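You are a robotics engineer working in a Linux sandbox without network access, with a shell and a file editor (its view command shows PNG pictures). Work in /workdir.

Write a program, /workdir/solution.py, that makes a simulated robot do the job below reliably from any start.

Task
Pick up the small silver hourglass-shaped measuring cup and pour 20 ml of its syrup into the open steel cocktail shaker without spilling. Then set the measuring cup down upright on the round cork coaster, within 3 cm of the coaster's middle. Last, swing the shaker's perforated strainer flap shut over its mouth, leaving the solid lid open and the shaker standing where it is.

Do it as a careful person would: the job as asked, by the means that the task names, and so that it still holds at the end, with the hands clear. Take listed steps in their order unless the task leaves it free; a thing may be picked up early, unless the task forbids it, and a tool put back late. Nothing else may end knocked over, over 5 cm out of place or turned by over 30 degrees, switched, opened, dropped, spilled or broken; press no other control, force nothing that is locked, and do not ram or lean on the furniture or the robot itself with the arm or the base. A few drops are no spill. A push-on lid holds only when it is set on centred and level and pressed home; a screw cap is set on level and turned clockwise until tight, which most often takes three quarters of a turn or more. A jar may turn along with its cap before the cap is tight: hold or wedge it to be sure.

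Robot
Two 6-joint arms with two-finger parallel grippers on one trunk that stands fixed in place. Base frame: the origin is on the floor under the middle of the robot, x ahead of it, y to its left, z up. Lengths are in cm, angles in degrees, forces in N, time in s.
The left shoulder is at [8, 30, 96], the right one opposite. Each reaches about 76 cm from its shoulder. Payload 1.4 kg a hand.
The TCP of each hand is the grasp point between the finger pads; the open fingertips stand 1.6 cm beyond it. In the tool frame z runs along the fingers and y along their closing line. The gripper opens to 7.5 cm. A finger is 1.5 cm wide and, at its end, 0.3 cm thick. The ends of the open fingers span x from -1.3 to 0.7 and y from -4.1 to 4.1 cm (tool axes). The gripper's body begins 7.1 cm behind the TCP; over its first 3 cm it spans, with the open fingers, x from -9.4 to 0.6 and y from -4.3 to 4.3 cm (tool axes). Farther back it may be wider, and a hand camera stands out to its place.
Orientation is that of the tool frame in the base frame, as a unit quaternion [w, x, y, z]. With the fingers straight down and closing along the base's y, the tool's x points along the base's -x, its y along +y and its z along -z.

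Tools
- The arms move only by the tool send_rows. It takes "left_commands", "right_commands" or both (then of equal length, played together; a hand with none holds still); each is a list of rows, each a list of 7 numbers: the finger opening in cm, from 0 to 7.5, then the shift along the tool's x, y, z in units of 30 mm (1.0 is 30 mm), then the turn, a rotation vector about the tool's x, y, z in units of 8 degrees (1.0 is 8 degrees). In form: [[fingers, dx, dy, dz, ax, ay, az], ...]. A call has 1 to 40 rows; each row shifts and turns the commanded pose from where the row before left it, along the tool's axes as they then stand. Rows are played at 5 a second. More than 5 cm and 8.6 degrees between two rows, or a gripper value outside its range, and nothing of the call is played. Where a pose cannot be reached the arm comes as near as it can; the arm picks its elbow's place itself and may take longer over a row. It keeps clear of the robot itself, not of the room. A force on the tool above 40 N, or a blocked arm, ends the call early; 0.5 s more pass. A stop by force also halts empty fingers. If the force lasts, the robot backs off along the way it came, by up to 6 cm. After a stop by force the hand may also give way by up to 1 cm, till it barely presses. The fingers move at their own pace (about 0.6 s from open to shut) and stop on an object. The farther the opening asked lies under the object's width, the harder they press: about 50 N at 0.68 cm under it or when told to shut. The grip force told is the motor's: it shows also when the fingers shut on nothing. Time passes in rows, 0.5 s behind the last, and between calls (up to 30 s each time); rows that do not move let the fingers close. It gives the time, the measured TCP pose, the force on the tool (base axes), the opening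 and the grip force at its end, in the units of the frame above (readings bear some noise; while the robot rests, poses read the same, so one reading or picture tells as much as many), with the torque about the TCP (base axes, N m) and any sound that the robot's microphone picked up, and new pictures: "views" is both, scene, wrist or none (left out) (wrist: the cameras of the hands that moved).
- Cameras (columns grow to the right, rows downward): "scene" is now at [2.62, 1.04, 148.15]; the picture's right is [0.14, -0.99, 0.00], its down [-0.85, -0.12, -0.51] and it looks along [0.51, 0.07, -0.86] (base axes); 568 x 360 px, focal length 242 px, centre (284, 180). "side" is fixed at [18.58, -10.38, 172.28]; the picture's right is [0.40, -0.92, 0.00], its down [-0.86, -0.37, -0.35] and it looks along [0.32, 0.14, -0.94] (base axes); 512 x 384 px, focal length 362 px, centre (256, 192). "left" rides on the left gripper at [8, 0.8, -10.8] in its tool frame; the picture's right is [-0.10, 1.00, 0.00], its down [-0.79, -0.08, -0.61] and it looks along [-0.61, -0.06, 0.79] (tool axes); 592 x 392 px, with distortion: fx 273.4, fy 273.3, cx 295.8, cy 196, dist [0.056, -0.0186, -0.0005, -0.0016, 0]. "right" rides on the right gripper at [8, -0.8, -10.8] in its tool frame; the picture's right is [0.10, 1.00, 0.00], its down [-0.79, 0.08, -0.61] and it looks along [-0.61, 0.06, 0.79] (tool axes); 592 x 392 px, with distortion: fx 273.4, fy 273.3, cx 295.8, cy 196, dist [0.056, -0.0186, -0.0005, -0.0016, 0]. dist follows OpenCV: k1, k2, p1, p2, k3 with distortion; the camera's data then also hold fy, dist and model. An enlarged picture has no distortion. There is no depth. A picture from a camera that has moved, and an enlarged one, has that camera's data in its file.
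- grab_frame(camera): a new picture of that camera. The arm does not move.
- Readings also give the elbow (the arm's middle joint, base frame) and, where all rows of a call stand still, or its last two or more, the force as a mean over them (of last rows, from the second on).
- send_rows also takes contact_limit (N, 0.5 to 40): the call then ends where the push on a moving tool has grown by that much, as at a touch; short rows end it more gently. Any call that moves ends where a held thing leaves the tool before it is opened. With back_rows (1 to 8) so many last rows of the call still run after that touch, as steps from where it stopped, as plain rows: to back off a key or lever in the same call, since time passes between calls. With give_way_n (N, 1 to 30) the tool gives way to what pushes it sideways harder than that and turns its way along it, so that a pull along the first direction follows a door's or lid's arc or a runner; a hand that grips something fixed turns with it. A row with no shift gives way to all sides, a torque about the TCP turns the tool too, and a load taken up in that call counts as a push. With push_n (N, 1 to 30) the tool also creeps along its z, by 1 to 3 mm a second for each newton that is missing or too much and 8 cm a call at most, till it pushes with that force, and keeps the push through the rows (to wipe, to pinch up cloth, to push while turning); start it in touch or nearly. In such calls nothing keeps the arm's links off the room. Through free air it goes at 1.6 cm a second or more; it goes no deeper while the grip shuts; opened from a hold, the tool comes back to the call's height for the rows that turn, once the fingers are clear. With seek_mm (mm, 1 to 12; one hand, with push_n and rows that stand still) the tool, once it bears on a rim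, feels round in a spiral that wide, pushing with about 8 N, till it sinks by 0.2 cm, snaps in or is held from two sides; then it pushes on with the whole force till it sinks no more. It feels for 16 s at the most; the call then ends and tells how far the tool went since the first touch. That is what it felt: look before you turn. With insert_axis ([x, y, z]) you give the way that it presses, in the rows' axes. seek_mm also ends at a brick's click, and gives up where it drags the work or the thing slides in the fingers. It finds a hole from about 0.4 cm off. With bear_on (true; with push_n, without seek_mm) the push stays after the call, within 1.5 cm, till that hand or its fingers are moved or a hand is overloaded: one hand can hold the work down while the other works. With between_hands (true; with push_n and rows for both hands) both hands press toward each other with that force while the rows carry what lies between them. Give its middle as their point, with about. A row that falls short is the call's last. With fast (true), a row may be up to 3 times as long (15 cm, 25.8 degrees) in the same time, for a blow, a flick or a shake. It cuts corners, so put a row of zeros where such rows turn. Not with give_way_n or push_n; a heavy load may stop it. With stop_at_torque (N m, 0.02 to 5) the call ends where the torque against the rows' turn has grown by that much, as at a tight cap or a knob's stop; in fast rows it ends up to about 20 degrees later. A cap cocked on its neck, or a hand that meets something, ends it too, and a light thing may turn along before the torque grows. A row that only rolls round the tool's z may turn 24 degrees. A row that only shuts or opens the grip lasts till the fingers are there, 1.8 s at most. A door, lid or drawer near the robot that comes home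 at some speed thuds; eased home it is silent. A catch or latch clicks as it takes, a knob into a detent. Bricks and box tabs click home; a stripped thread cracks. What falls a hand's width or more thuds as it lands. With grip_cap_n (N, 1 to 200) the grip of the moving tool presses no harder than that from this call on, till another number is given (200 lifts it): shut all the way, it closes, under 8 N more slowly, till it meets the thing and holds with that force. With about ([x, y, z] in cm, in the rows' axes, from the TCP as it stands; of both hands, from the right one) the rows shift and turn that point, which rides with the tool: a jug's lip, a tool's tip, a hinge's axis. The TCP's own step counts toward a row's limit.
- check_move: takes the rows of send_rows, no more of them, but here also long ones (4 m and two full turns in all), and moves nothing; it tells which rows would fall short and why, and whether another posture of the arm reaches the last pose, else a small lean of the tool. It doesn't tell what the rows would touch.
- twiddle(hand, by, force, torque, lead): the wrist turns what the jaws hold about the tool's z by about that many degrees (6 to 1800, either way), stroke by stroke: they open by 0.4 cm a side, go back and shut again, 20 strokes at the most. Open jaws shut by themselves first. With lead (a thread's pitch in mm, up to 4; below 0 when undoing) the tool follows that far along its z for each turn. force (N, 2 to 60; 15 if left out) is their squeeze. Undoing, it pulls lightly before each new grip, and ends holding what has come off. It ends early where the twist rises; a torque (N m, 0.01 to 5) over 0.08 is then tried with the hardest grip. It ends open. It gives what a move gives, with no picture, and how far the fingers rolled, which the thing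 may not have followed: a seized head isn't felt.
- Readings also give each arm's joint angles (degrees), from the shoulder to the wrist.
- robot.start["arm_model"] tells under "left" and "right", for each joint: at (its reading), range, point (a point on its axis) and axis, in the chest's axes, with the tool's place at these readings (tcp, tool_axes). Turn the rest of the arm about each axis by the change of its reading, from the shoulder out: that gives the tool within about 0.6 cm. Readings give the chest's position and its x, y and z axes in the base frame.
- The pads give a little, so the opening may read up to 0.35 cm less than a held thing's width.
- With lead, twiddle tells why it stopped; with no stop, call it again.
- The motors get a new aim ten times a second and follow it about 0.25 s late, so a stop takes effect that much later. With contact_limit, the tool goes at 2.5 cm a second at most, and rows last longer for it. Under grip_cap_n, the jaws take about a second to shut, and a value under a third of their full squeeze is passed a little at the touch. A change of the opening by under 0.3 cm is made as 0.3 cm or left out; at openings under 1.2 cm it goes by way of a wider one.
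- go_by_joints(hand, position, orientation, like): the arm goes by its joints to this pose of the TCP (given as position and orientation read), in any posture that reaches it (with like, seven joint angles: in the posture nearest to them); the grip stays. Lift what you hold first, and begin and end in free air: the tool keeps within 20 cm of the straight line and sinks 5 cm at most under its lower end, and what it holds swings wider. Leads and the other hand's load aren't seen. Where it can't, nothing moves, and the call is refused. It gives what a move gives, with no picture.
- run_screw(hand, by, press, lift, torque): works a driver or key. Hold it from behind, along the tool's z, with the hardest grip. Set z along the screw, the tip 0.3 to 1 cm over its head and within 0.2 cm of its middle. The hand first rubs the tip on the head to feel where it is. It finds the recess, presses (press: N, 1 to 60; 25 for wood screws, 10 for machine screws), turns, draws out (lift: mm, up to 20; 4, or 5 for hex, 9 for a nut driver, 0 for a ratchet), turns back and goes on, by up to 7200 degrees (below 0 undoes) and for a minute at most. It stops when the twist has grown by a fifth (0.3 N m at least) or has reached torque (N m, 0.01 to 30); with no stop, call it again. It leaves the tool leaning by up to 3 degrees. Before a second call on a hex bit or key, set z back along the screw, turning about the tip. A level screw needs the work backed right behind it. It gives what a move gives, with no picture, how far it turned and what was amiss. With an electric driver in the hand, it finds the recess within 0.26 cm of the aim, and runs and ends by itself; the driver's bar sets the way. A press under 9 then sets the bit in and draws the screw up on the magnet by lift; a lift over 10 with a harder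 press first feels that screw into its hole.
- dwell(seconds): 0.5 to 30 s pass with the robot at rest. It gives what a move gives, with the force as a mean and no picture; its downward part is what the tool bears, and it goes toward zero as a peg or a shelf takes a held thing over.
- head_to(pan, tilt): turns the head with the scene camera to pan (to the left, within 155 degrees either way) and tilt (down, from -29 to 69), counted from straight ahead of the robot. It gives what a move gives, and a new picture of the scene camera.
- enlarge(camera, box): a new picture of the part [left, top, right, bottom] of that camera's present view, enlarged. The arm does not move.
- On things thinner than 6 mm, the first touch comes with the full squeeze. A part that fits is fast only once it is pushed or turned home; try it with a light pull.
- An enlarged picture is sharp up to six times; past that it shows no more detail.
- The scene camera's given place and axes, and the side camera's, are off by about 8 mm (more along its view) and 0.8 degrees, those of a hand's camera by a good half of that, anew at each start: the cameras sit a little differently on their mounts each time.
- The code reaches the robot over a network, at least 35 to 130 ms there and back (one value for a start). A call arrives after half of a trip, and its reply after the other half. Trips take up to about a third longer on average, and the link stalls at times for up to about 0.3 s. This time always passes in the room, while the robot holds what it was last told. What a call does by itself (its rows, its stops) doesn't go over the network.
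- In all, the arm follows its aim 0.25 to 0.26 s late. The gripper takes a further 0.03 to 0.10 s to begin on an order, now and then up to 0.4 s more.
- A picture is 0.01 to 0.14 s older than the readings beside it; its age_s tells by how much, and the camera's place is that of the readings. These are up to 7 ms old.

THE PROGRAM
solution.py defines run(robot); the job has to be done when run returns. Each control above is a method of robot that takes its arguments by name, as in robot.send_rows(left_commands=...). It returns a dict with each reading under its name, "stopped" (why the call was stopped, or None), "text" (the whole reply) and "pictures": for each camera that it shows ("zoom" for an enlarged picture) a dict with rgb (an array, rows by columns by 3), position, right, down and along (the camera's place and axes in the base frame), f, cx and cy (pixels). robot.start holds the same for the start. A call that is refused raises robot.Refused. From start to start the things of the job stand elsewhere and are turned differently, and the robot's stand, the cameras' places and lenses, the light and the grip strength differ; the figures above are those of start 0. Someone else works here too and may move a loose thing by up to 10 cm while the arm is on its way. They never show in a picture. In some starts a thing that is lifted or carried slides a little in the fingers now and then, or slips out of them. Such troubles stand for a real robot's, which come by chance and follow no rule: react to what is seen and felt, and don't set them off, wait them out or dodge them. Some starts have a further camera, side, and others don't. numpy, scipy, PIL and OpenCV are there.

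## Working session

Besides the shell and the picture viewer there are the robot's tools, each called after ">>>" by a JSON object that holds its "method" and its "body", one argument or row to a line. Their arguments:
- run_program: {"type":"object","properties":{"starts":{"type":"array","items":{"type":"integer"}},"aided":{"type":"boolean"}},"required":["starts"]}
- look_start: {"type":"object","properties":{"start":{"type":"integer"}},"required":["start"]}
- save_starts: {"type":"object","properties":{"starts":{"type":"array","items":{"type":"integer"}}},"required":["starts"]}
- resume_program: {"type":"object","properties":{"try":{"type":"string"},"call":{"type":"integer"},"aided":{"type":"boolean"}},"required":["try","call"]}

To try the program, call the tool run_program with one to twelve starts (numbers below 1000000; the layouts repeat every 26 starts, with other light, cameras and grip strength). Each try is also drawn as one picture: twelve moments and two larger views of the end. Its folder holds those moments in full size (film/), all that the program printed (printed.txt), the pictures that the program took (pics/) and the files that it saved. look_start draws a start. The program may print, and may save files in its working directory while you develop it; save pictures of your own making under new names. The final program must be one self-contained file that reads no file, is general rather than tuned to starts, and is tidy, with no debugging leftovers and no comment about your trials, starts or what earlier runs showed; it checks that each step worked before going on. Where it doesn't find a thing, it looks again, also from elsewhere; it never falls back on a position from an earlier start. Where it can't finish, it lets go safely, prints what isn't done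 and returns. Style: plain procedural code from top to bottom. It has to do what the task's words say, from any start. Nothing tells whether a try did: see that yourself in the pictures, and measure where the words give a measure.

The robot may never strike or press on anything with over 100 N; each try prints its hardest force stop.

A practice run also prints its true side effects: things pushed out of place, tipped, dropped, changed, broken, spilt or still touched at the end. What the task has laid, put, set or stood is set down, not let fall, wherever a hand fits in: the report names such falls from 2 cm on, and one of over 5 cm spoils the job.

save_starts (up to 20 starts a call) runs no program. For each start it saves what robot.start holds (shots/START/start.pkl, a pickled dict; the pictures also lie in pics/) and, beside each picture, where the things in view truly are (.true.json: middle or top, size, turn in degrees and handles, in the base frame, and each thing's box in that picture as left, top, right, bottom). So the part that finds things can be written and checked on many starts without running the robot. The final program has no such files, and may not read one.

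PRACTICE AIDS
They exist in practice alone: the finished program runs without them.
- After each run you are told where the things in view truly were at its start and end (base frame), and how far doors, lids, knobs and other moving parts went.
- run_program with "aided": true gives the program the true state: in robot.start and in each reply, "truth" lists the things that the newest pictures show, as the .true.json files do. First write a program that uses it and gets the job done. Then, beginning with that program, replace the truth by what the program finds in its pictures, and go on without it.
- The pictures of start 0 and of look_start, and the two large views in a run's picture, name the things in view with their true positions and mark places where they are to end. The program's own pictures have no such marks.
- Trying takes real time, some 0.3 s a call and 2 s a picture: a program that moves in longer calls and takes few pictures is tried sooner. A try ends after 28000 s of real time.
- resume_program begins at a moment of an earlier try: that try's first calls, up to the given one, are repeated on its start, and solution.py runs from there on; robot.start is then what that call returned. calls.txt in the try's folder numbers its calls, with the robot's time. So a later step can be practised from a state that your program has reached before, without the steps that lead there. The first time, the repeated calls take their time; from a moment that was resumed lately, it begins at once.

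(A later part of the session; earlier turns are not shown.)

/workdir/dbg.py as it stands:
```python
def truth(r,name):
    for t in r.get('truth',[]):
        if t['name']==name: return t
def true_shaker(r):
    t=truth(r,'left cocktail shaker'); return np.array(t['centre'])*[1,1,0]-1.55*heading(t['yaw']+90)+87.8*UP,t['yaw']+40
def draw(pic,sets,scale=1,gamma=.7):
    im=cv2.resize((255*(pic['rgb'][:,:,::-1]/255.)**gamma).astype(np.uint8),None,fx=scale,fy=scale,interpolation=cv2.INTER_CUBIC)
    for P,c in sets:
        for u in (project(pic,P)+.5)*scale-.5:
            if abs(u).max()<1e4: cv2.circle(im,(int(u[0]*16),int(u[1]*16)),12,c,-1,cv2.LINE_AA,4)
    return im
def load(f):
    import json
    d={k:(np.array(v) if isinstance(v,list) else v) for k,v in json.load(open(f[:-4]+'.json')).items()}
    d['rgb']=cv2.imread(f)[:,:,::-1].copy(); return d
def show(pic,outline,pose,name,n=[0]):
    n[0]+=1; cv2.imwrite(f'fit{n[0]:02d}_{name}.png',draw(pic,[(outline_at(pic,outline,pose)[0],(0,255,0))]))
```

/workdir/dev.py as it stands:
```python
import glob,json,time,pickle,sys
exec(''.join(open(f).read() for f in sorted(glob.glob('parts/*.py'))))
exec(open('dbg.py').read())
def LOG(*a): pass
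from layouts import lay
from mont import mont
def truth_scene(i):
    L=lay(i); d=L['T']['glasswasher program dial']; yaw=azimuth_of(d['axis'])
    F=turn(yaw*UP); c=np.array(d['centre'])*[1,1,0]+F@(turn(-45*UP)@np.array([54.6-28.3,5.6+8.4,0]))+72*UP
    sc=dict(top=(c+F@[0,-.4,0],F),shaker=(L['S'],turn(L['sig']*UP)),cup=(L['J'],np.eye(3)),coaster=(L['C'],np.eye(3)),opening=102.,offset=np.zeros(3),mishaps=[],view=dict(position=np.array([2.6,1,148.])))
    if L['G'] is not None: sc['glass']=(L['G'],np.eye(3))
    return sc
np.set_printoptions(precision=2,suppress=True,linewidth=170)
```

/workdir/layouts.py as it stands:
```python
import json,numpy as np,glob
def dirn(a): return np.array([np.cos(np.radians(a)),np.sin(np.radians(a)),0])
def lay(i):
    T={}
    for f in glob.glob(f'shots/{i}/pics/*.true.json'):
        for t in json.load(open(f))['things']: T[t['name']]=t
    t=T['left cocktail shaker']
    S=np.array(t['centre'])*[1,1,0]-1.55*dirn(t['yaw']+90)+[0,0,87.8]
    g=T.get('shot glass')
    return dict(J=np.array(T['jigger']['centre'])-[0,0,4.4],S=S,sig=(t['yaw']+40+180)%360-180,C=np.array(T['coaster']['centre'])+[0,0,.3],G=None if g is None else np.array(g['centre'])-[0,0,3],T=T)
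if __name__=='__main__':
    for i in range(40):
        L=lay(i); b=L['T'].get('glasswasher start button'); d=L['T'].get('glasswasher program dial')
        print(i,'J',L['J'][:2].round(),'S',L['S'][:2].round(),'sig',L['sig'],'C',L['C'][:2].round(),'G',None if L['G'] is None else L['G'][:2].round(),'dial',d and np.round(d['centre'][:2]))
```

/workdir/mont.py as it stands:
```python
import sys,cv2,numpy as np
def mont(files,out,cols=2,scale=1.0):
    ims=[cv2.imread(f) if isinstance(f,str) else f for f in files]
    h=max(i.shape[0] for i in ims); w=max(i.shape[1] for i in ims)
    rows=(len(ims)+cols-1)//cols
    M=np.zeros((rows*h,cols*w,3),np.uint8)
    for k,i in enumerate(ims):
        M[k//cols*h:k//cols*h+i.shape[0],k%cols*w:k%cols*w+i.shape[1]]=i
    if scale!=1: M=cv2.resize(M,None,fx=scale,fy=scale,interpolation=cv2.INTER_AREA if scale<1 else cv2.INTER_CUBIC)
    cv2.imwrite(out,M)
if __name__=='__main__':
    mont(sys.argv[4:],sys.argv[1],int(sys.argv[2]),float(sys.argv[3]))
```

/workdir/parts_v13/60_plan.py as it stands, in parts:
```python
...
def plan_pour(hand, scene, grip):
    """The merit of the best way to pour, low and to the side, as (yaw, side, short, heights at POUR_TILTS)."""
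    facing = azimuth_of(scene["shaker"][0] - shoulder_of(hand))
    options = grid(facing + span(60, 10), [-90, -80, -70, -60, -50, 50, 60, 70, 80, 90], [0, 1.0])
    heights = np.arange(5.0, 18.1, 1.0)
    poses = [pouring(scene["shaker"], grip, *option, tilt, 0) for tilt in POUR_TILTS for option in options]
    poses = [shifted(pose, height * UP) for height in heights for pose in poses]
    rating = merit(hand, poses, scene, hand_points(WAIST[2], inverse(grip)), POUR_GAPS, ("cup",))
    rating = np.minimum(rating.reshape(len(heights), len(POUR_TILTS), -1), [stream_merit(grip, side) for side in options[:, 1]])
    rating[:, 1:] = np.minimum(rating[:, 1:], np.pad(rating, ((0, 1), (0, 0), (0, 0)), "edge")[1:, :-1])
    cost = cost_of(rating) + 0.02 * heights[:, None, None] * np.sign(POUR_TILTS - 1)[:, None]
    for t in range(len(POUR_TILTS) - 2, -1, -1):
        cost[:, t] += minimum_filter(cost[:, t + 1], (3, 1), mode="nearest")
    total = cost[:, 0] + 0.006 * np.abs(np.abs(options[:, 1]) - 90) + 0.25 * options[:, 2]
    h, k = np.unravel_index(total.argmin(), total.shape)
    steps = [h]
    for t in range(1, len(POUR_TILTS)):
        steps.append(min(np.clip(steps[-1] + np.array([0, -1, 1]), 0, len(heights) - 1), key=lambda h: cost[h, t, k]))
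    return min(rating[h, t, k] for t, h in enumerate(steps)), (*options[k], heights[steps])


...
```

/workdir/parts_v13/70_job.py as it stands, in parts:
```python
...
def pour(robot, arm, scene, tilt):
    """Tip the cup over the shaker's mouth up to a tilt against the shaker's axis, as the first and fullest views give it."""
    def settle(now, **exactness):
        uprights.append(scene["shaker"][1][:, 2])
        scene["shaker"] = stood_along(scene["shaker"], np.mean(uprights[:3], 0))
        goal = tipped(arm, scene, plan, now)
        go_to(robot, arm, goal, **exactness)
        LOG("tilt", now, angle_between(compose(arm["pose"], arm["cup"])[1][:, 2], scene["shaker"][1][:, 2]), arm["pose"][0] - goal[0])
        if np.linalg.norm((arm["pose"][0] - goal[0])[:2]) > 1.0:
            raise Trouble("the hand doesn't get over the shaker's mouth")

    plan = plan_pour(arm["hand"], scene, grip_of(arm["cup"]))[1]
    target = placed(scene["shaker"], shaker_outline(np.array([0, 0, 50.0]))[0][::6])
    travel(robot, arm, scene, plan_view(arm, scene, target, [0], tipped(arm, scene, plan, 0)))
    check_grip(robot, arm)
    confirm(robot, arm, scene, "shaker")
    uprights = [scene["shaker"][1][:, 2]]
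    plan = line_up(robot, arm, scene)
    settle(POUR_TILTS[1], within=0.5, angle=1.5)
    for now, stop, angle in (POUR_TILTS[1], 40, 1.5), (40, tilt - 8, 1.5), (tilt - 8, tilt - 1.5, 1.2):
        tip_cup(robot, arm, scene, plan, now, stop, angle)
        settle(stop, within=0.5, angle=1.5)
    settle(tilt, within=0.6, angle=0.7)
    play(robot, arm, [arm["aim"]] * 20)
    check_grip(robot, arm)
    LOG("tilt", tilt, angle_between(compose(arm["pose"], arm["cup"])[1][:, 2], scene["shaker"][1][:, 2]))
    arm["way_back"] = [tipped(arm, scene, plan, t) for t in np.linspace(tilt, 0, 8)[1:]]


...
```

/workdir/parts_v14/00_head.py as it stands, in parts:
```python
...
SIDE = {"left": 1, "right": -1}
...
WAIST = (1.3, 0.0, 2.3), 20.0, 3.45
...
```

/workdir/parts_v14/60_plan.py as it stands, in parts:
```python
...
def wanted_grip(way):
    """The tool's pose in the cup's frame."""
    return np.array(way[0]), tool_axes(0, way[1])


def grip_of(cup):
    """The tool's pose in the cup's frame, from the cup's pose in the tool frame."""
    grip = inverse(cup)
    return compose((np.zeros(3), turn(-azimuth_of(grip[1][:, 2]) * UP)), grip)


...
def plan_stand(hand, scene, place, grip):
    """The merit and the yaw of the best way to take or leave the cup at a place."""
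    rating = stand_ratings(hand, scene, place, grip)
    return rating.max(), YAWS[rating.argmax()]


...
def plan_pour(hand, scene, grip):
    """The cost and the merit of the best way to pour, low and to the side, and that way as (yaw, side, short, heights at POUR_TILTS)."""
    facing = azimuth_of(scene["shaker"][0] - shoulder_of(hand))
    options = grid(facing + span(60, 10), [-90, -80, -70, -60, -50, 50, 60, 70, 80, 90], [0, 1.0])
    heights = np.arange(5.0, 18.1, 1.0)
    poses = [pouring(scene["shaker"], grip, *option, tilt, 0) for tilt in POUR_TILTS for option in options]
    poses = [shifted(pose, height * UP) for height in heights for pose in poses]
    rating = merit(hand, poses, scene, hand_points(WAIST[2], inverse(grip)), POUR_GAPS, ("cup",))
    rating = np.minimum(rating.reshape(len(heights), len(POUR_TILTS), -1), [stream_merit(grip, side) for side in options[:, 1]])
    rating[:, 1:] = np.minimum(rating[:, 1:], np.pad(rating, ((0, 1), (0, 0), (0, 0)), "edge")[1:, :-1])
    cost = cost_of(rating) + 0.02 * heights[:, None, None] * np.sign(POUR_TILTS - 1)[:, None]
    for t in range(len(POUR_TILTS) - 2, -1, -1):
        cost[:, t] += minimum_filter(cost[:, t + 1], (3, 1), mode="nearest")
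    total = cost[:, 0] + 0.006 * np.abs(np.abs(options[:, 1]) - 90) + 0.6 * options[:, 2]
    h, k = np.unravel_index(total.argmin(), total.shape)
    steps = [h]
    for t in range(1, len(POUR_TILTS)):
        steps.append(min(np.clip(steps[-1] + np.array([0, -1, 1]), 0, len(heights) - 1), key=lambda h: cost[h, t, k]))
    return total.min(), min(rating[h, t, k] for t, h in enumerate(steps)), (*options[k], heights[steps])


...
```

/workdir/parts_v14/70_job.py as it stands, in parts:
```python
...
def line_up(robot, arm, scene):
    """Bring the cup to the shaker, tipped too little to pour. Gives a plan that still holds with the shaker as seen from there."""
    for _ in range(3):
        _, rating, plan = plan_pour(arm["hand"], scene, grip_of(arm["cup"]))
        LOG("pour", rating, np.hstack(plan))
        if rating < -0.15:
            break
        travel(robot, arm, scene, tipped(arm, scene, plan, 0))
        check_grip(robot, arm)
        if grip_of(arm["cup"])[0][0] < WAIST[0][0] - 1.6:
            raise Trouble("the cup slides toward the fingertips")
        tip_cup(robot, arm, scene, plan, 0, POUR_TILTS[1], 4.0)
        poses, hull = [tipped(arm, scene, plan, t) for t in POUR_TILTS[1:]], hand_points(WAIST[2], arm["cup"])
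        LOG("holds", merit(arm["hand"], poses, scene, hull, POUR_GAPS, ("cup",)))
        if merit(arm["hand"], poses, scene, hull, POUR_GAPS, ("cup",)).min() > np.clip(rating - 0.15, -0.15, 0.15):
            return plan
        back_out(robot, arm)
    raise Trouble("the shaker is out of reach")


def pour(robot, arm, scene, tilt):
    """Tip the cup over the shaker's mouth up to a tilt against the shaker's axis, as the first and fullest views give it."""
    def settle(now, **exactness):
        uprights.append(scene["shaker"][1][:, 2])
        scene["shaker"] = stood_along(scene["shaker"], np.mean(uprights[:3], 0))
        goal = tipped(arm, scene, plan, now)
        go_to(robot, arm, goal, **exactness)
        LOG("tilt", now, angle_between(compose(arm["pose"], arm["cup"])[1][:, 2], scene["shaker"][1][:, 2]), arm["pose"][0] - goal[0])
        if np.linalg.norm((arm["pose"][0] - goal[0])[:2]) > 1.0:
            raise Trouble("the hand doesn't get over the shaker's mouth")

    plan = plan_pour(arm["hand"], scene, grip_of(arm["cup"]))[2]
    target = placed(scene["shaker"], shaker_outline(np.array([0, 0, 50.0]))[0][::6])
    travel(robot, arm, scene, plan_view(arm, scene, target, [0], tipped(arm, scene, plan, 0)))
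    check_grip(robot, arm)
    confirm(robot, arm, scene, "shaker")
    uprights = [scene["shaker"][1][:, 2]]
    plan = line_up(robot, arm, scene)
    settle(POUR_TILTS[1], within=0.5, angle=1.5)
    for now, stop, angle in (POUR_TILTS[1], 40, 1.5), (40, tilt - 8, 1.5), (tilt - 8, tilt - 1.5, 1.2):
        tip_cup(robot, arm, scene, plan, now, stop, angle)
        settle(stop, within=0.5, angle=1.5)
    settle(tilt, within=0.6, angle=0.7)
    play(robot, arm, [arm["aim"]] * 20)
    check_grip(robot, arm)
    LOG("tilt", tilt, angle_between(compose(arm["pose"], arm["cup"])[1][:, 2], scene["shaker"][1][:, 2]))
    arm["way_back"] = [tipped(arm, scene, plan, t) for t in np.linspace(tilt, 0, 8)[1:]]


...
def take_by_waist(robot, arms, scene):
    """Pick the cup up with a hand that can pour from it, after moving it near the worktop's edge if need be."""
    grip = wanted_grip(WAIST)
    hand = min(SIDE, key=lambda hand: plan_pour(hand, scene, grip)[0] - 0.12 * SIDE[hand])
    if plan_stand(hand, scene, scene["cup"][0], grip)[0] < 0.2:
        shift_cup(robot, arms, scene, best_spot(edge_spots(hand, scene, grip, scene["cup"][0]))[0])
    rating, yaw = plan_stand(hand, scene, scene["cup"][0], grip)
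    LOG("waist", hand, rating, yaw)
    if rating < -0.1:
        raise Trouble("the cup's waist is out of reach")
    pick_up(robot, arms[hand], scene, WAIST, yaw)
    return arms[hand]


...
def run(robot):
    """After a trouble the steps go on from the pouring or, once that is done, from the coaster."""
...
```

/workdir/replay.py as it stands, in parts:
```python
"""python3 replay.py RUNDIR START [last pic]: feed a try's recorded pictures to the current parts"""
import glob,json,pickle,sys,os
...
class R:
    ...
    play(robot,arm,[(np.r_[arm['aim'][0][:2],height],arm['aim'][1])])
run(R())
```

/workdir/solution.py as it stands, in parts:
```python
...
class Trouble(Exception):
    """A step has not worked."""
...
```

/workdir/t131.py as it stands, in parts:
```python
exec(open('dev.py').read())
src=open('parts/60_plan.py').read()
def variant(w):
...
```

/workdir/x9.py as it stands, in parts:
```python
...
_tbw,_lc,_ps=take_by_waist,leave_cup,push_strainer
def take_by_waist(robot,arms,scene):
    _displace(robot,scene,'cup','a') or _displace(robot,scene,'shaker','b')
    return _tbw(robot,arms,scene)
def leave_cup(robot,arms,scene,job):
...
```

```bash
cd /workdir; export OMP_NUM_THREADS=1; ls shots | grep -c . ; ls shots/385092 2>&1 | head -2; ls runs/065_start385092/pics | head -12 | tr '\n' ' '; cat > t133.py <<'EOF'
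exec(open('dev.py').read())
g=wanted_grip(WAIST)
for i in map(int,sys.argv[1:]):
  for dl in 0,-4,4:
    sc=truth_scene(i); sc['left wrist error']=dl; sc['right wrist error']=-2
    r={h:plan_pour(h,sc,g) for h in SIDE}
    print(i,dl,{h:(round(r[h][0],2),round(r[h][1],2),r[h][2][2]) for h in SIDE},{h:round(plan_stand(h,sc,np.array([37.4,19.8,72.]),g)[0],2) for h in SIDE} if i==6 else '',flush=True)
EOF
timeout 40 python3 t133.py 6 & timeout 40 python3 t133.py 13; wait
```

```text
43
ls: cannot access 'shots/385092': No such file or directory
000_left.json 000_left.png 000_right.json 000_right.png 000_scene.json 000_scene.png 000_side.json 000_side.png 004_scene.json 004_scene.png 005_scene.json 005_scene.png 13 0 {'left': (np.float64(2.2), np.float64(0.45), np.float64(0.0)), 'right': (np.float64(1.84), np.float64(0.42), np.float64(0.0))} 
6 0 {'left': (np.float64(1.39), np.float64(0.64), np.float64(0.0)), 'right': (np.float64(1.24), np.float64(0.8), np.float64(0.0))} {'left': np.float64(-0.13), 'right': np.float64(-0.13)}
13 -4 {'left': (np.float64(2.2), np.float64(0.45), np.float64(0.0)), 'right': (np.float64(1.84), np.float64(0.42), np.float64(0.0))} 
13 4 {'left': (np.float64(2.2), np.float64(0.45), np.float64(0.0)), 'right': (np.float64(1.84), np.float64(0.42), np.float64(0.0))} 
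6 -4 {'left': (np.float64(1.39), np.float64(0.64), np.float64(0.0)), 'right': (np.float64(1.24), np.float64(0.8), np.float64(0.0))} {'left': np.float64(-0.13), 'right': np.float64(-0.13)}
6 4 {'left': (np.float64(1.39), np.float64(0.64), np.float64(0.0)), 'right': (np.float64(1.24), np.float64(0.8), np.float64(0.0))} {'left': np.float64(-0.13), 'right': np.float64(-0.13)}
```

View /workdir/runs/065_start385092/film.png

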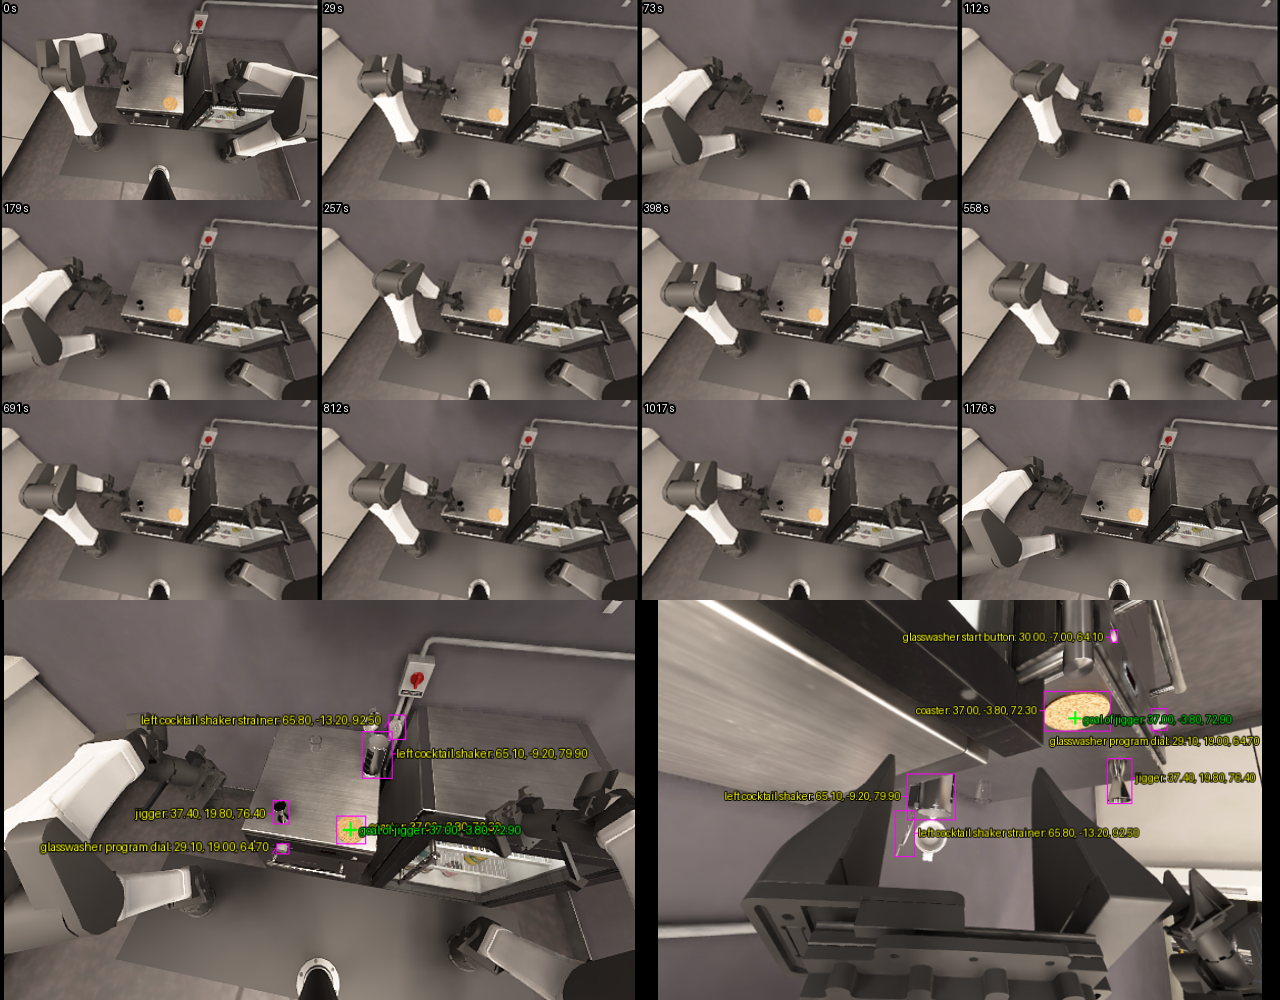

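>>> {"method": "save_starts", "body": {
  "starts": [385092]
}}

```text
shots/385092: start.pkl, pics/000_scene.true.json, pics/000_right.true.json, pics/000_left.true.json, pics/000_side.true.json
```

```bash
cd /workdir && export OMP_NUM_THREADS=1 && python3 - <<'EOF'
def sub(f,a,b):
    s=open(f).read(); assert s.count(a)==1,(f,a,s.count(a)); open(f,'w').write(s.replace(a,b))
P,J,S='parts/60_plan.py','parts/70_job.py','parts/50_survey.py'
open(P,'w').write(open('parts_v13/60_plan.py').read())
sub(P,'0.25 * options[:, 2]','0.6 * options[:, 2]')
sub(J,'        _, rating, plan = plan_pour(','        rating, plan = plan_pour(')
sub(J,'grip_of(arm["cup"]))[2]','grip_of(arm["cup"]))[1]')
sub(J,'''    """Pick the cup up with a hand that can pour from it, after moving it near the worktop's edge if need be."""
    grip = wanted_grip(WAIST)
    hand = min(SIDE, key=lambda hand: plan_pour(hand, scene, grip)[0] - 0.12 * SIDE[hand])
''','''    """Pick the cup up with a hand that can pour from it, after moving it near the worktop's edge if need be.

    A hand that has failed to reach the waist counts for less the next time.
    """
    grip, failed = wanted_grip(WAIST), scene.setdefault("failed hands", [])
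    hand = max(SIDE, key=lambda hand: min(plan_pour(hand, scene, grip)[0], 0.45) + 0.01 * SIDE[hand] - 0.3 * failed.count(hand))
''')
sub(J,'''    if rating < -0.1:
        raise Trouble("the cup's waist is out of reach")''','''    if rating < -0.1:
        failed.append(hand)
        raise Trouble("the cup's waist is out of reach")''')
s=open('replay.py').read().replace("run(R())","""def take_by_waist(robot,arms,scene):
    print({h:plan_pour(h,scene,wanted_grip(WAIST)) for h in SIDE}); sys.exit()
run(R())""")
open('replay3.py','w').write(s)
EOF
./final.sh; python3 unused.py | tail -1; diff solution_060.py solution.py | grep -c '^[<>]'
PARTS=parts_v14 timeout 50 python3 replay3.py runs/065_start385092 385092 | tail -1; for d in runs/065_*; do stat -c '%y' $d/printed.txt | cut -c12-19; done | sort | tr '\n' ' '; for d in runs/062_*; do stat -c '%y' $d/printed.txt | cut -c12-19; done | sort | tr '\n' ' '; python3 fresh.py 6 13 2 5 9 14 17 20 22 3
```

```text
1785 solution.py
undefined []
31
{'left': (np.float64(1.809471552214097), np.float64(0.712709991654195), (np.float64(-33.755705582174194), np.float64(80.0), np.float64(1.0), array([14., 13., 12., 11., 11., 10.,  9.]))), 'right': (np.float64(1.2319444090338436), np.float64(0.7548079055115624), (np.float64(19.514385172455317), np.float64(-70.0), np.float64(0.0), array([12., 11., 10.,  9., 10., 11., 12.])))}
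05:42:48 05:44:07 05:44:49 05:45:45 05:46:22 05:47:32 05:50:04 05:50:14 05:50:33 05:51:35 05:55:31 06:32:33 04:53:57 04:55:10 04:57:32 04:57:47 04:58:09 04:59:47 05:01:06 05:01:12 05:01:52 05:02:00 05:04:04 05:05:39 [505420, 515151, 502868, 925449, 906629, 380368, 262461, 351514, 652284, 826569]
```

>>> {"method": "run_program", "body": {
  "starts": [505420,515151,502868,925449,906629]
}}

```text
start 505420: the program ran to its end; ended at 316 s after 240 calls; force stops 0; side effects: none; picture: runs/067_start505420/film.png
truly, at the start (base frame, cm): jigger middle [45.7, 26.5, 76.4], turned -86.0 degrees; left cocktail shaker middle [65.1, -9.2, 79.9], turned -102.0 degrees; coaster middle [37.0, -3.8, 72.3], turned 27.0 degrees; left cocktail shaker strainer middle [65.8, -13.2, 92.5], turned to 102.0 degrees (shut 0.0, open 104.0); glasswasher program dial middle [29.1, 19.0, 64.7], turned to 0.0 degrees (shut 0.0, open 240.0); glasswasher start button middle [30.0, -7.0, 64.1], slid to -0.0 (shut 0.0, open 0.2); shot glass middle [70.3, 14.1, 75.0], turned 0.0 degrees; bottle cooler door middle [34.9, -51.6, 49.8], turned to 0.0 degrees (shut 0.0, open 112.0)
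truly, at the end (base frame, cm): jigger middle [37.7, -4.1, 77.0], turned -89.0 degrees; left cocktail shaker middle [65.0, -9.2, 79.9], turned -102.0 degrees; coaster middle [37.0, -3.8, 72.3], turned 27.0 degrees; left cocktail shaker strainer middle [63.2, -8.4, 87.5], turned to -0.0 degrees (shut 0.0, open 104.0); glasswasher power button middle [30.0, 29.0, 64.1], slid to -0.0 (shut 0.0, open 0.2); glasswasher program dial middle [29.1, 19.0, 64.7], turned to 0.0 degrees (shut 0.0, open 240.0); glasswasher start button middle [30.0, -7.0, 64.1], slid to -0.0 (shut 0.0, open 0.2)
truly, parts that move: left cocktail shaker strainer turns from 0 (shut) to 104 (open) degrees: 102 at the start, -0 to 102.1 on the way, -0 at the end; glasswasher program dial turns from 0 (shut) to 240 (open) degrees: 0 at the start, 0 to 0 on the way, 0 at the end; glasswasher start button slides from 0 (shut) to 2 (open) mm: -0 at the start, -0 to -0 on the way, -0 at the end; bottle cooler door turns from 0 (shut) to 112 (open) degrees: 0 at the start, 0 to 0 on the way, 0 at the end; glasswasher power button slides from 0 (shut) to 2 (open) mm: -0 at the start, -0 to -0 on the way, -0 at the end; glasswasher door turns from 0 (shut) to 88 (open) degrees: -0 at the start, -0 to -0 on the way, -0 at the end; left cocktail shaker lid turns from 0 (shut) to 104 (open) degrees: 102.1 at the start, 102.1 to 103.1 on the way, 103.1 at the end; machine isolator switch turns from 0 (shut) to 90 (open) degrees: 90 at the start, 90 to 90 on the way, 90 at the end
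Poured 20.2 ml of 25.1 ml.
Done.

start 515151: the program ran to its end; ended at 398 s after 324 calls; force stops 0; side effects: none; picture: runs/067_start515151/film.png
truly, at the start (base frame, cm): jigger middle [41.2, 11.0, 76.4], turned -128.0 degrees; left cocktail shaker middle [69.0, 3.0, 79.9], turned 19.0 degrees; coaster middle [42.1, -2.1, 72.3], turned 147.0 degrees; left cocktail shaker strainer middle [72.0, 5.7, 92.5], turned to 102.0 degrees (shut 0.0, open 104.0); shot glass middle [53.7, 25.4, 75.0], turned 45.0 degrees; glasswasher start button middle [50.9, -22.6, 64.1], slid to -0.0 (shut 0.0, open 0.2); glasswasher program dial middle [31.9, -4.9, 64.7], turned to 0.0 degrees (shut 0.0, open 240.0); left cocktail shaker lid middle [64.1, 3.5, 91.9], turned to 102.1 degrees (shut 0.0, open 104.0)
truly, at the end (base frame, cm): jigger middle [42.6, -3.0, 77.0], turned -130.0 degrees; left cocktail shaker middle [69.1, 2.9, 79.9], turned 16.0 degrees; coaster middle [42.2, -2.1, 72.3], turned 147.0 degrees; left cocktail shaker strainer middle [69.3, 0.9, 87.5], turned to -0.0 degrees (shut 0.0, open 104.0); shot glass middle [53.7, 25.4, 75.0], turned 45.0 degrees; glasswasher start button middle [50.9, -22.6, 64.1], slid to -0.0 (shut 0.0, open 0.2); glasswasher program dial middle [31.9, -4.9, 64.7], turned to 0.0 degrees (shut 0.0, open 240.0)
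truly, parts that move: left cocktail shaker strainer turns from 0 (shut) to 104 (open) degrees: 102 at the start, -0 to 102.1 on the way, -0 at the end; glasswasher start button slides from 0 (shut) to 2 (open) mm: -0 at the start, -0 to -0 on the way, -0 at the end; glasswasher program dial turns from 0 (shut) to 240 (open) degrees: 0 at the start, 0 to 0 on the way, 0 at the end; left cocktail shaker lid turns from 0 (shut) to 104 (open) degrees: 102.1 at the start, 102.1 to 104 on the way, 104 at the end; glasswasher door turns from 0 (shut) to 88 (open) degrees: -0 at the start, -0 to -0 on the way, -0 at the end; glasswasher power button slides from 0 (shut) to 2 (open) mm: -0 at the start, -0 to -0 on the way, -0 at the end; machine isolator switch turns from 0 (shut) to 90 (open) degrees: 90 at the start, 90 to 90 on the way, 90 at the end
Poured 20.9 ml of 24.8 ml.
Done.

start 502868: the program ran to its end; ended at 346 s after 277 calls; force stops 0; side effects: none; picture: runs/067_start502868/film.png
truly, at the start (base frame, cm): jigger middle [33.4, -5.1, 76.4], turned 42.0 degrees; left cocktail shaker middle [65.0, -4.3, 79.9], turned 174.0 degrees; coaster middle [45.1, 2.0, 72.3], turned -18.0 degrees; left cocktail shaker strainer middle [61.1, -5.5, 92.5], turned to 102.0 degrees (shut 0.0, open 104.0); shot glass middle [53.1, 25.1, 75.0], turned 45.0 degrees; glasswasher start button middle [50.9, -29.7, 64.1], slid to -0.0 (shut 0.0, open 0.2); glasswasher program dial middle [31.9, -12.0, 64.7], turned to 0.0 degrees (shut 0.0, open 240.0); left cocktail shaker lid middle [69.2, -6.9, 91.9], turned to 102.1 degrees (shut 0.0, open 104.0)
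truly, at the end (base frame, cm): jigger middle [45.8, 2.6, 77.0], turned 42.0 degrees; left cocktail shaker middle [65.0, -4.3, 79.9], turned 174.0 degrees; coaster middle [45.1, 2.0, 72.3], turned -18.0 degrees; left cocktail shaker strainer middle [65.6, -2.4, 87.5], turned to -0.0 degrees (shut 0.0, open 104.0); shot glass middle [53.1, 25.1, 75.0], turned 45.0 degrees; glasswasher start button middle [50.9, -29.7, 64.1], slid to -0.0 (shut 0.0, open 0.2); glasswasher program dial middle [31.9, -12.0, 64.7], turned to 0.0 degrees (shut 0.0, open 240.0); glasswasher power button middle [25.4, -4.3, 64.1], slid to -0.0 (shut 0.0, open 0.2)
truly, parts that move: left cocktail shaker strainer turns from 0 (shut) to 104 (open) degrees: 102 at the start, -0 to 102.1 on the way, -0 at the end; glasswasher start button slides from 0 (shut) to 2 (open) mm: -0 at the start, -0 to -0 on the way, -0 at the end; glasswasher program dial turns from 0 (shut) to 240 (open) degrees: 0 at the start, 0 to 0 on the way, 0 at the end; left cocktail shaker lid turns from 0 (shut) to 104 (open) degrees: 102.1 at the start, 102.1 to 102.8 on the way, 102.8 at the end; glasswasher door turns from 0 (shut) to 88 (open) degrees: -0 at the start, -0 to -0 on the way, -0 at the end; glasswasher power button slides from 0 (shut) to 2 (open) mm: -0 at the start, -0 to -0 on the way, -0 at the end; machine isolator switch turns from 0 (shut) to 90 (open) degrees: 90 at the start, 90 to 90 on the way, 90 at the end
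Poured 19.1 ml of 24.7 ml.
Done.

start 925449: the program ran to its end; ended at 361 s after 284 calls; force stops 0; side effects: none; picture: runs/067_start925449/film.png
truly, at the start (base frame, cm): jigger middle [34.0, 0.9, 76.4], turned 172.0 degrees; left cocktail shaker middle [44.9, 16.2, 79.9], turned -31.0 degrees; coaster middle [54.2, -11.2, 72.3], turned -50.0 degrees; left cocktail shaker strainer middle [48.9, 15.6, 92.5], turned to 102.0 degrees (shut 0.0, open 104.0); left cocktail shaker lid middle [42.2, 20.3, 91.9], turned to 102.1 degrees (shut 0.0, open 104.0); shot glass middle [51.8, 23.5, 75.0], turned 45.0 degrees; glasswasher start button middle [50.9, -22.6, 64.1], slid to -0.0 (shut 0.0, open 0.2); glasswasher program dial middle [31.9, -4.9, 64.7], turned to 0.0 degrees (shut 0.0, open 240.0)
truly, at the end (base frame, cm): jigger middle [54.6, -10.7, 77.0], turned 172.0 degrees; left cocktail shaker middle [44.9, 16.2, 79.9], turned -31.0 degrees; coaster middle [54.2, -11.2, 72.3], turned -50.0 degrees; left cocktail shaker strainer middle [43.6, 14.8, 87.5], turned to -0.0 degrees (shut 0.0, open 104.0); left cocktail shaker lid middle [42.2, 20.4, 91.8], turned to 103.3 degrees (shut 0.0, open 104.0); shot glass middle [51.8, 23.5, 75.0], turned 45.0 degrees; glasswasher start button middle [50.9, -22.6, 64.1], slid to -0.0 (shut 0.0, open 0.2); glasswasher program dial middle [31.9, -4.9, 64.7], turned to 0.0 degrees (shut 0.0, open 240.0)
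truly, parts that move: left cocktail shaker strainer turns from 0 (shut) to 104 (open) degrees: 102 at the start, -0 to 102.2 on the way, -0 at the end; left cocktail shaker lid turns from 0 (shut) to 104 (open) degrees: 102.1 at the start, 102.1 to 103.3 on the way, 103.3 at the end; glasswasher start button slides from 0 (shut) to 2 (open) mm: -0 at the start, -0 to -0 on the way, -0 at the end; glasswasher program dial turns from 0 (shut) to 240 (open) degrees: 0 at the start, 0 to 0 on the way, 0 at the end; glasswasher door turns from 0 (shut) to 88 (open) degrees: -0 at the start, -0 to -0 on the way, -0 at the end; glasswasher power button slides from 0 (shut) to 2 (open) mm: -0 at the start, -0 to -0 on the way, -0 at the end; machine isolator switch turns from 0 (shut) to 90 (open) degrees: 90 at the start, 90 to 90 on the way, 90 at the end
Poured 20.9 ml of 24.6 ml.
Done.

start 906629: the program ran to its end; ended at 511 s after 380 calls; force stops 0; side effects: none; picture: runs/067_start906629/film.png
truly, at the start (base frame, cm): jigger middle [42.1, -4.7, 76.4], turned -66.0 degrees; left cocktail shaker middle [62.6, 8.1, 79.9], turned 163.0 degrees; coaster middle [62.7, -11.0, 72.3], turned -109.0 degrees; left cocktail shaker strainer middle [58.6, 7.7, 92.5], turned to 102.0 degrees (shut 0.0, open 104.0); shot glass middle [57.0, 21.2, 75.0], turned 45.0 degrees; glasswasher start button middle [47.4, -26.2, 64.1], slid to -0.0 (shut 0.0, open 0.2); glasswasher program dial middle [28.3, -8.4, 64.7], turned to 0.0 degrees (shut 0.0, open 240.0); left cocktail shaker lid middle [66.2, 4.8, 91.9], turned to 102.1 degrees (shut 0.0, open 104.0)
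truly, at the end (base frame, cm): jigger middle [62.9, -11.0, 77.0], turned -67.0 degrees; left cocktail shaker middle [62.6, 8.1, 79.9], turned 164.0 degrees; coaster middle [62.7, -11.0, 72.3], turned -109.0 degrees; left cocktail shaker strainer middle [63.5, 9.9, 87.5], turned to -0.0 degrees (shut 0.0, open 104.0); shot glass middle [57.0, 21.2, 75.0], turned 45.0 degrees; glasswasher start button middle [47.4, -26.2, 64.1], slid to -0.0 (shut 0.0, open 0.2); glasswasher program dial middle [28.3, -8.4, 64.7], turned to 0.0 degrees (shut 0.0, open 240.0)
truly, parts that move: left cocktail shaker strainer turns from 0 (shut) to 104 (open) degrees: 102 at the start, -0 to 102.3 on the way, -0 at the end; glasswasher start button slides from 0 (shut) to 2 (open) mm: -0 at the start, -0 to -0 on the way, -0 at the end; glasswasher program dial turns from 0 (shut) to 240 (open) degrees: 0 at the start, 0 to 0 on the way, 0 at the end; left cocktail shaker lid turns from 0 (shut) to 104 (open) degrees: 102.1 at the start, 102.1 to 104 on the way, 104 at the end; glasswasher door turns from 0 (shut) to 88 (open) degrees: -0 at the start, -0 to -0 on the way, -0 at the end; machine isolator switch turns from 0 (shut) to 90 (open) degrees: 90 at the start, 90 to 90 on the way, 90 at the end
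Poured 21.3 ml of 25.0 ml.
Done.
```

```bash
cd /workdir && cp solution.py solution_066.py
```

```text
(no output)
```

View /workdir/runs/067_start515151/film.png

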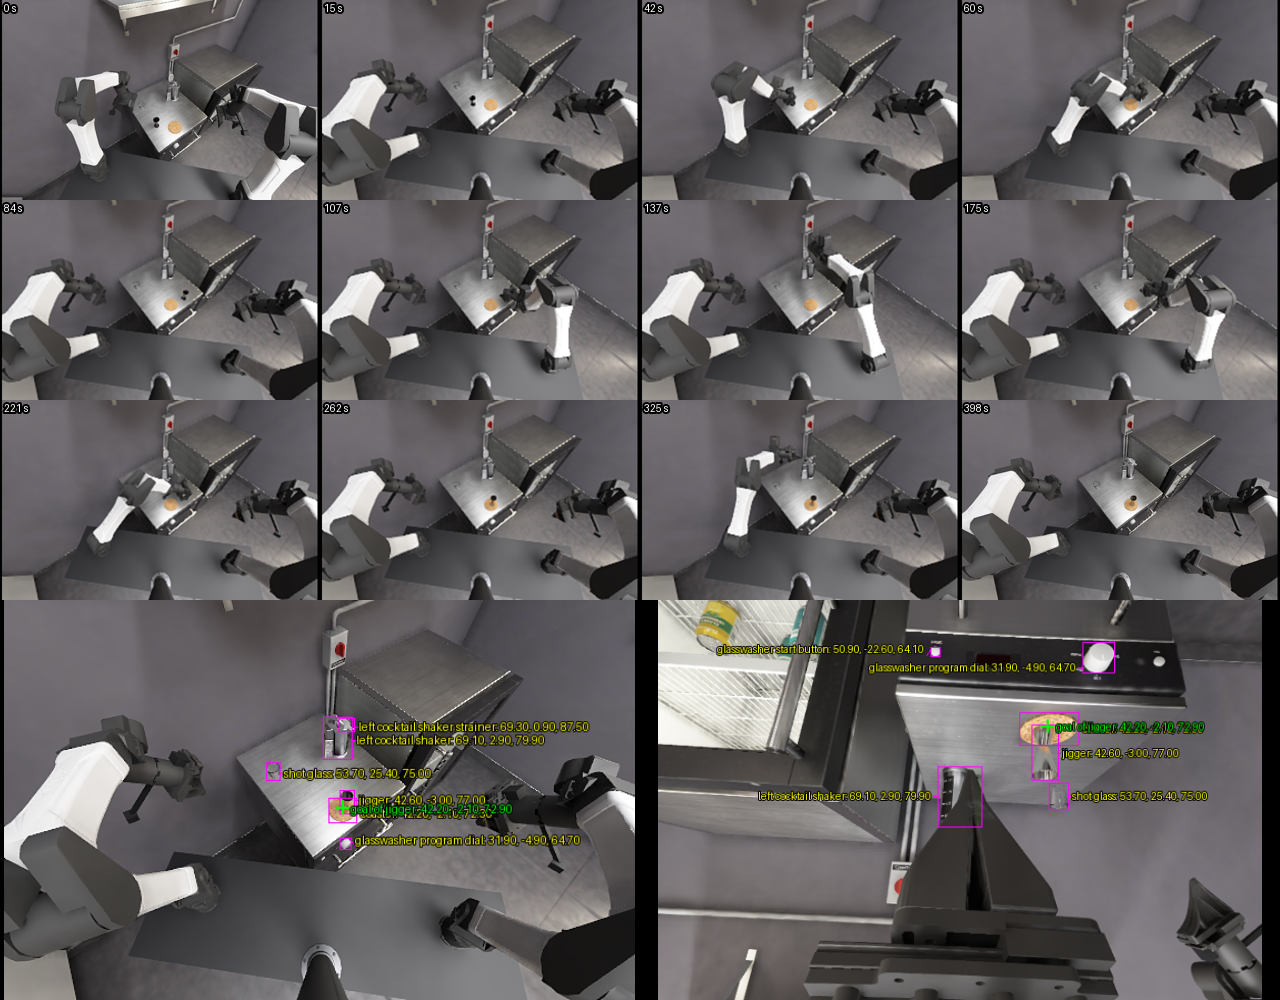

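```bash
cd /workdir && cmp solution.py runs/067_start515151/solution.py && echo "same as the tried file"; grep -nE "LOG|DBG|open\(|pickle|truth|imwrite|imread" solution.py; grep -n "^import\|^from" solution.py; diff solution_060.py solution.py
```

```text
same as the tried file
1091:def in_the_open(scene, spots):
1139:    for index in map(tuple, np.argwhere(off_coaster(scene, spots) & in_the_open(scene, spots))):
1643:        return 3 * cost_of(rating) + 0.25 * np.linalg.norm(place - here) + 2 * (not in_the_open(scene, place))
5:from functools import partial
7:import cv2
8:import numpy as np
9:from scipy.ndimage import grey_erosion, map_coordinates, minimum_filter
10:from scipy.spatial.transform import Rotation
1188c1188
<     total = cost[:, 0] + 0.006 * np.abs(np.abs(options[:, 1]) - 90) + 0.25 * options[:, 2]
---
>     total = cost[:, 0] + 0.006 * np.abs(np.abs(options[:, 1]) - 90) + 0.6 * options[:, 2]
1572a1573,1585
> def press_home(robot, arm, scene, height):
>     """Press the strainer onto the mouth. It thuds as it comes home, else it is pressed harder.
> 
>     If the fingers have slipped past it, it stands part open behind them. So their way back leads out of its arc, not along it.
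>     """
>     scene["opening"] = FLAP_OPEN / 2
>     arm["way_back"] = [arm["pose"], plan_clearing(arm["hand"], scene, arm["pose"])]
>     press_down(robot, arm, height, 1.2)
>     if not arm["thud"]:
>         press_down(robot, arm, height, 2.5)
>     scene["opening"] = 0.0
> 
> 
1574c1587
<     """One stroke of the shut fingers that swings the strainer toward the mouth. It thuds as it comes home, else it is pressed harder."""
---
>     """One stroke of the shut fingers that swings the strainer toward the mouth."""
1596,1598c1609
<         press_down(robot, arm, poses[-3][0][2], 1.2)
<         if not arm["thud"]:
<             press_down(robot, arm, poses[-3][0][2], 2.5)
---
>         press_home(robot, arm, scene, poses[-3][0][2])
1647,1649c1658,1663
<     """Pick the cup up with a hand that can pour from it, after moving it near the worktop's edge if need be."""
<     grip = wanted_grip(WAIST)
<     hand = max(SIDE, key=lambda hand: min(plan_pour(hand, scene, grip)[0], 0.45) + 0.01 * SIDE[hand])
---
>     """Pick the cup up with a hand that can pour from it, after moving it near the worktop's edge if need be.
> 
>     A hand that has failed to reach the waist counts for less the next time.
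>     """
>     grip, failed = wanted_grip(WAIST), scene.setdefault("failed hands", [])
>     hand = max(SIDE, key=lambda hand: min(plan_pour(hand, scene, grip)[0], 0.45) + 0.01 * SIDE[hand] - 0.3 * failed.count(hand))
1653a1668
>         failed.append(hand)
```

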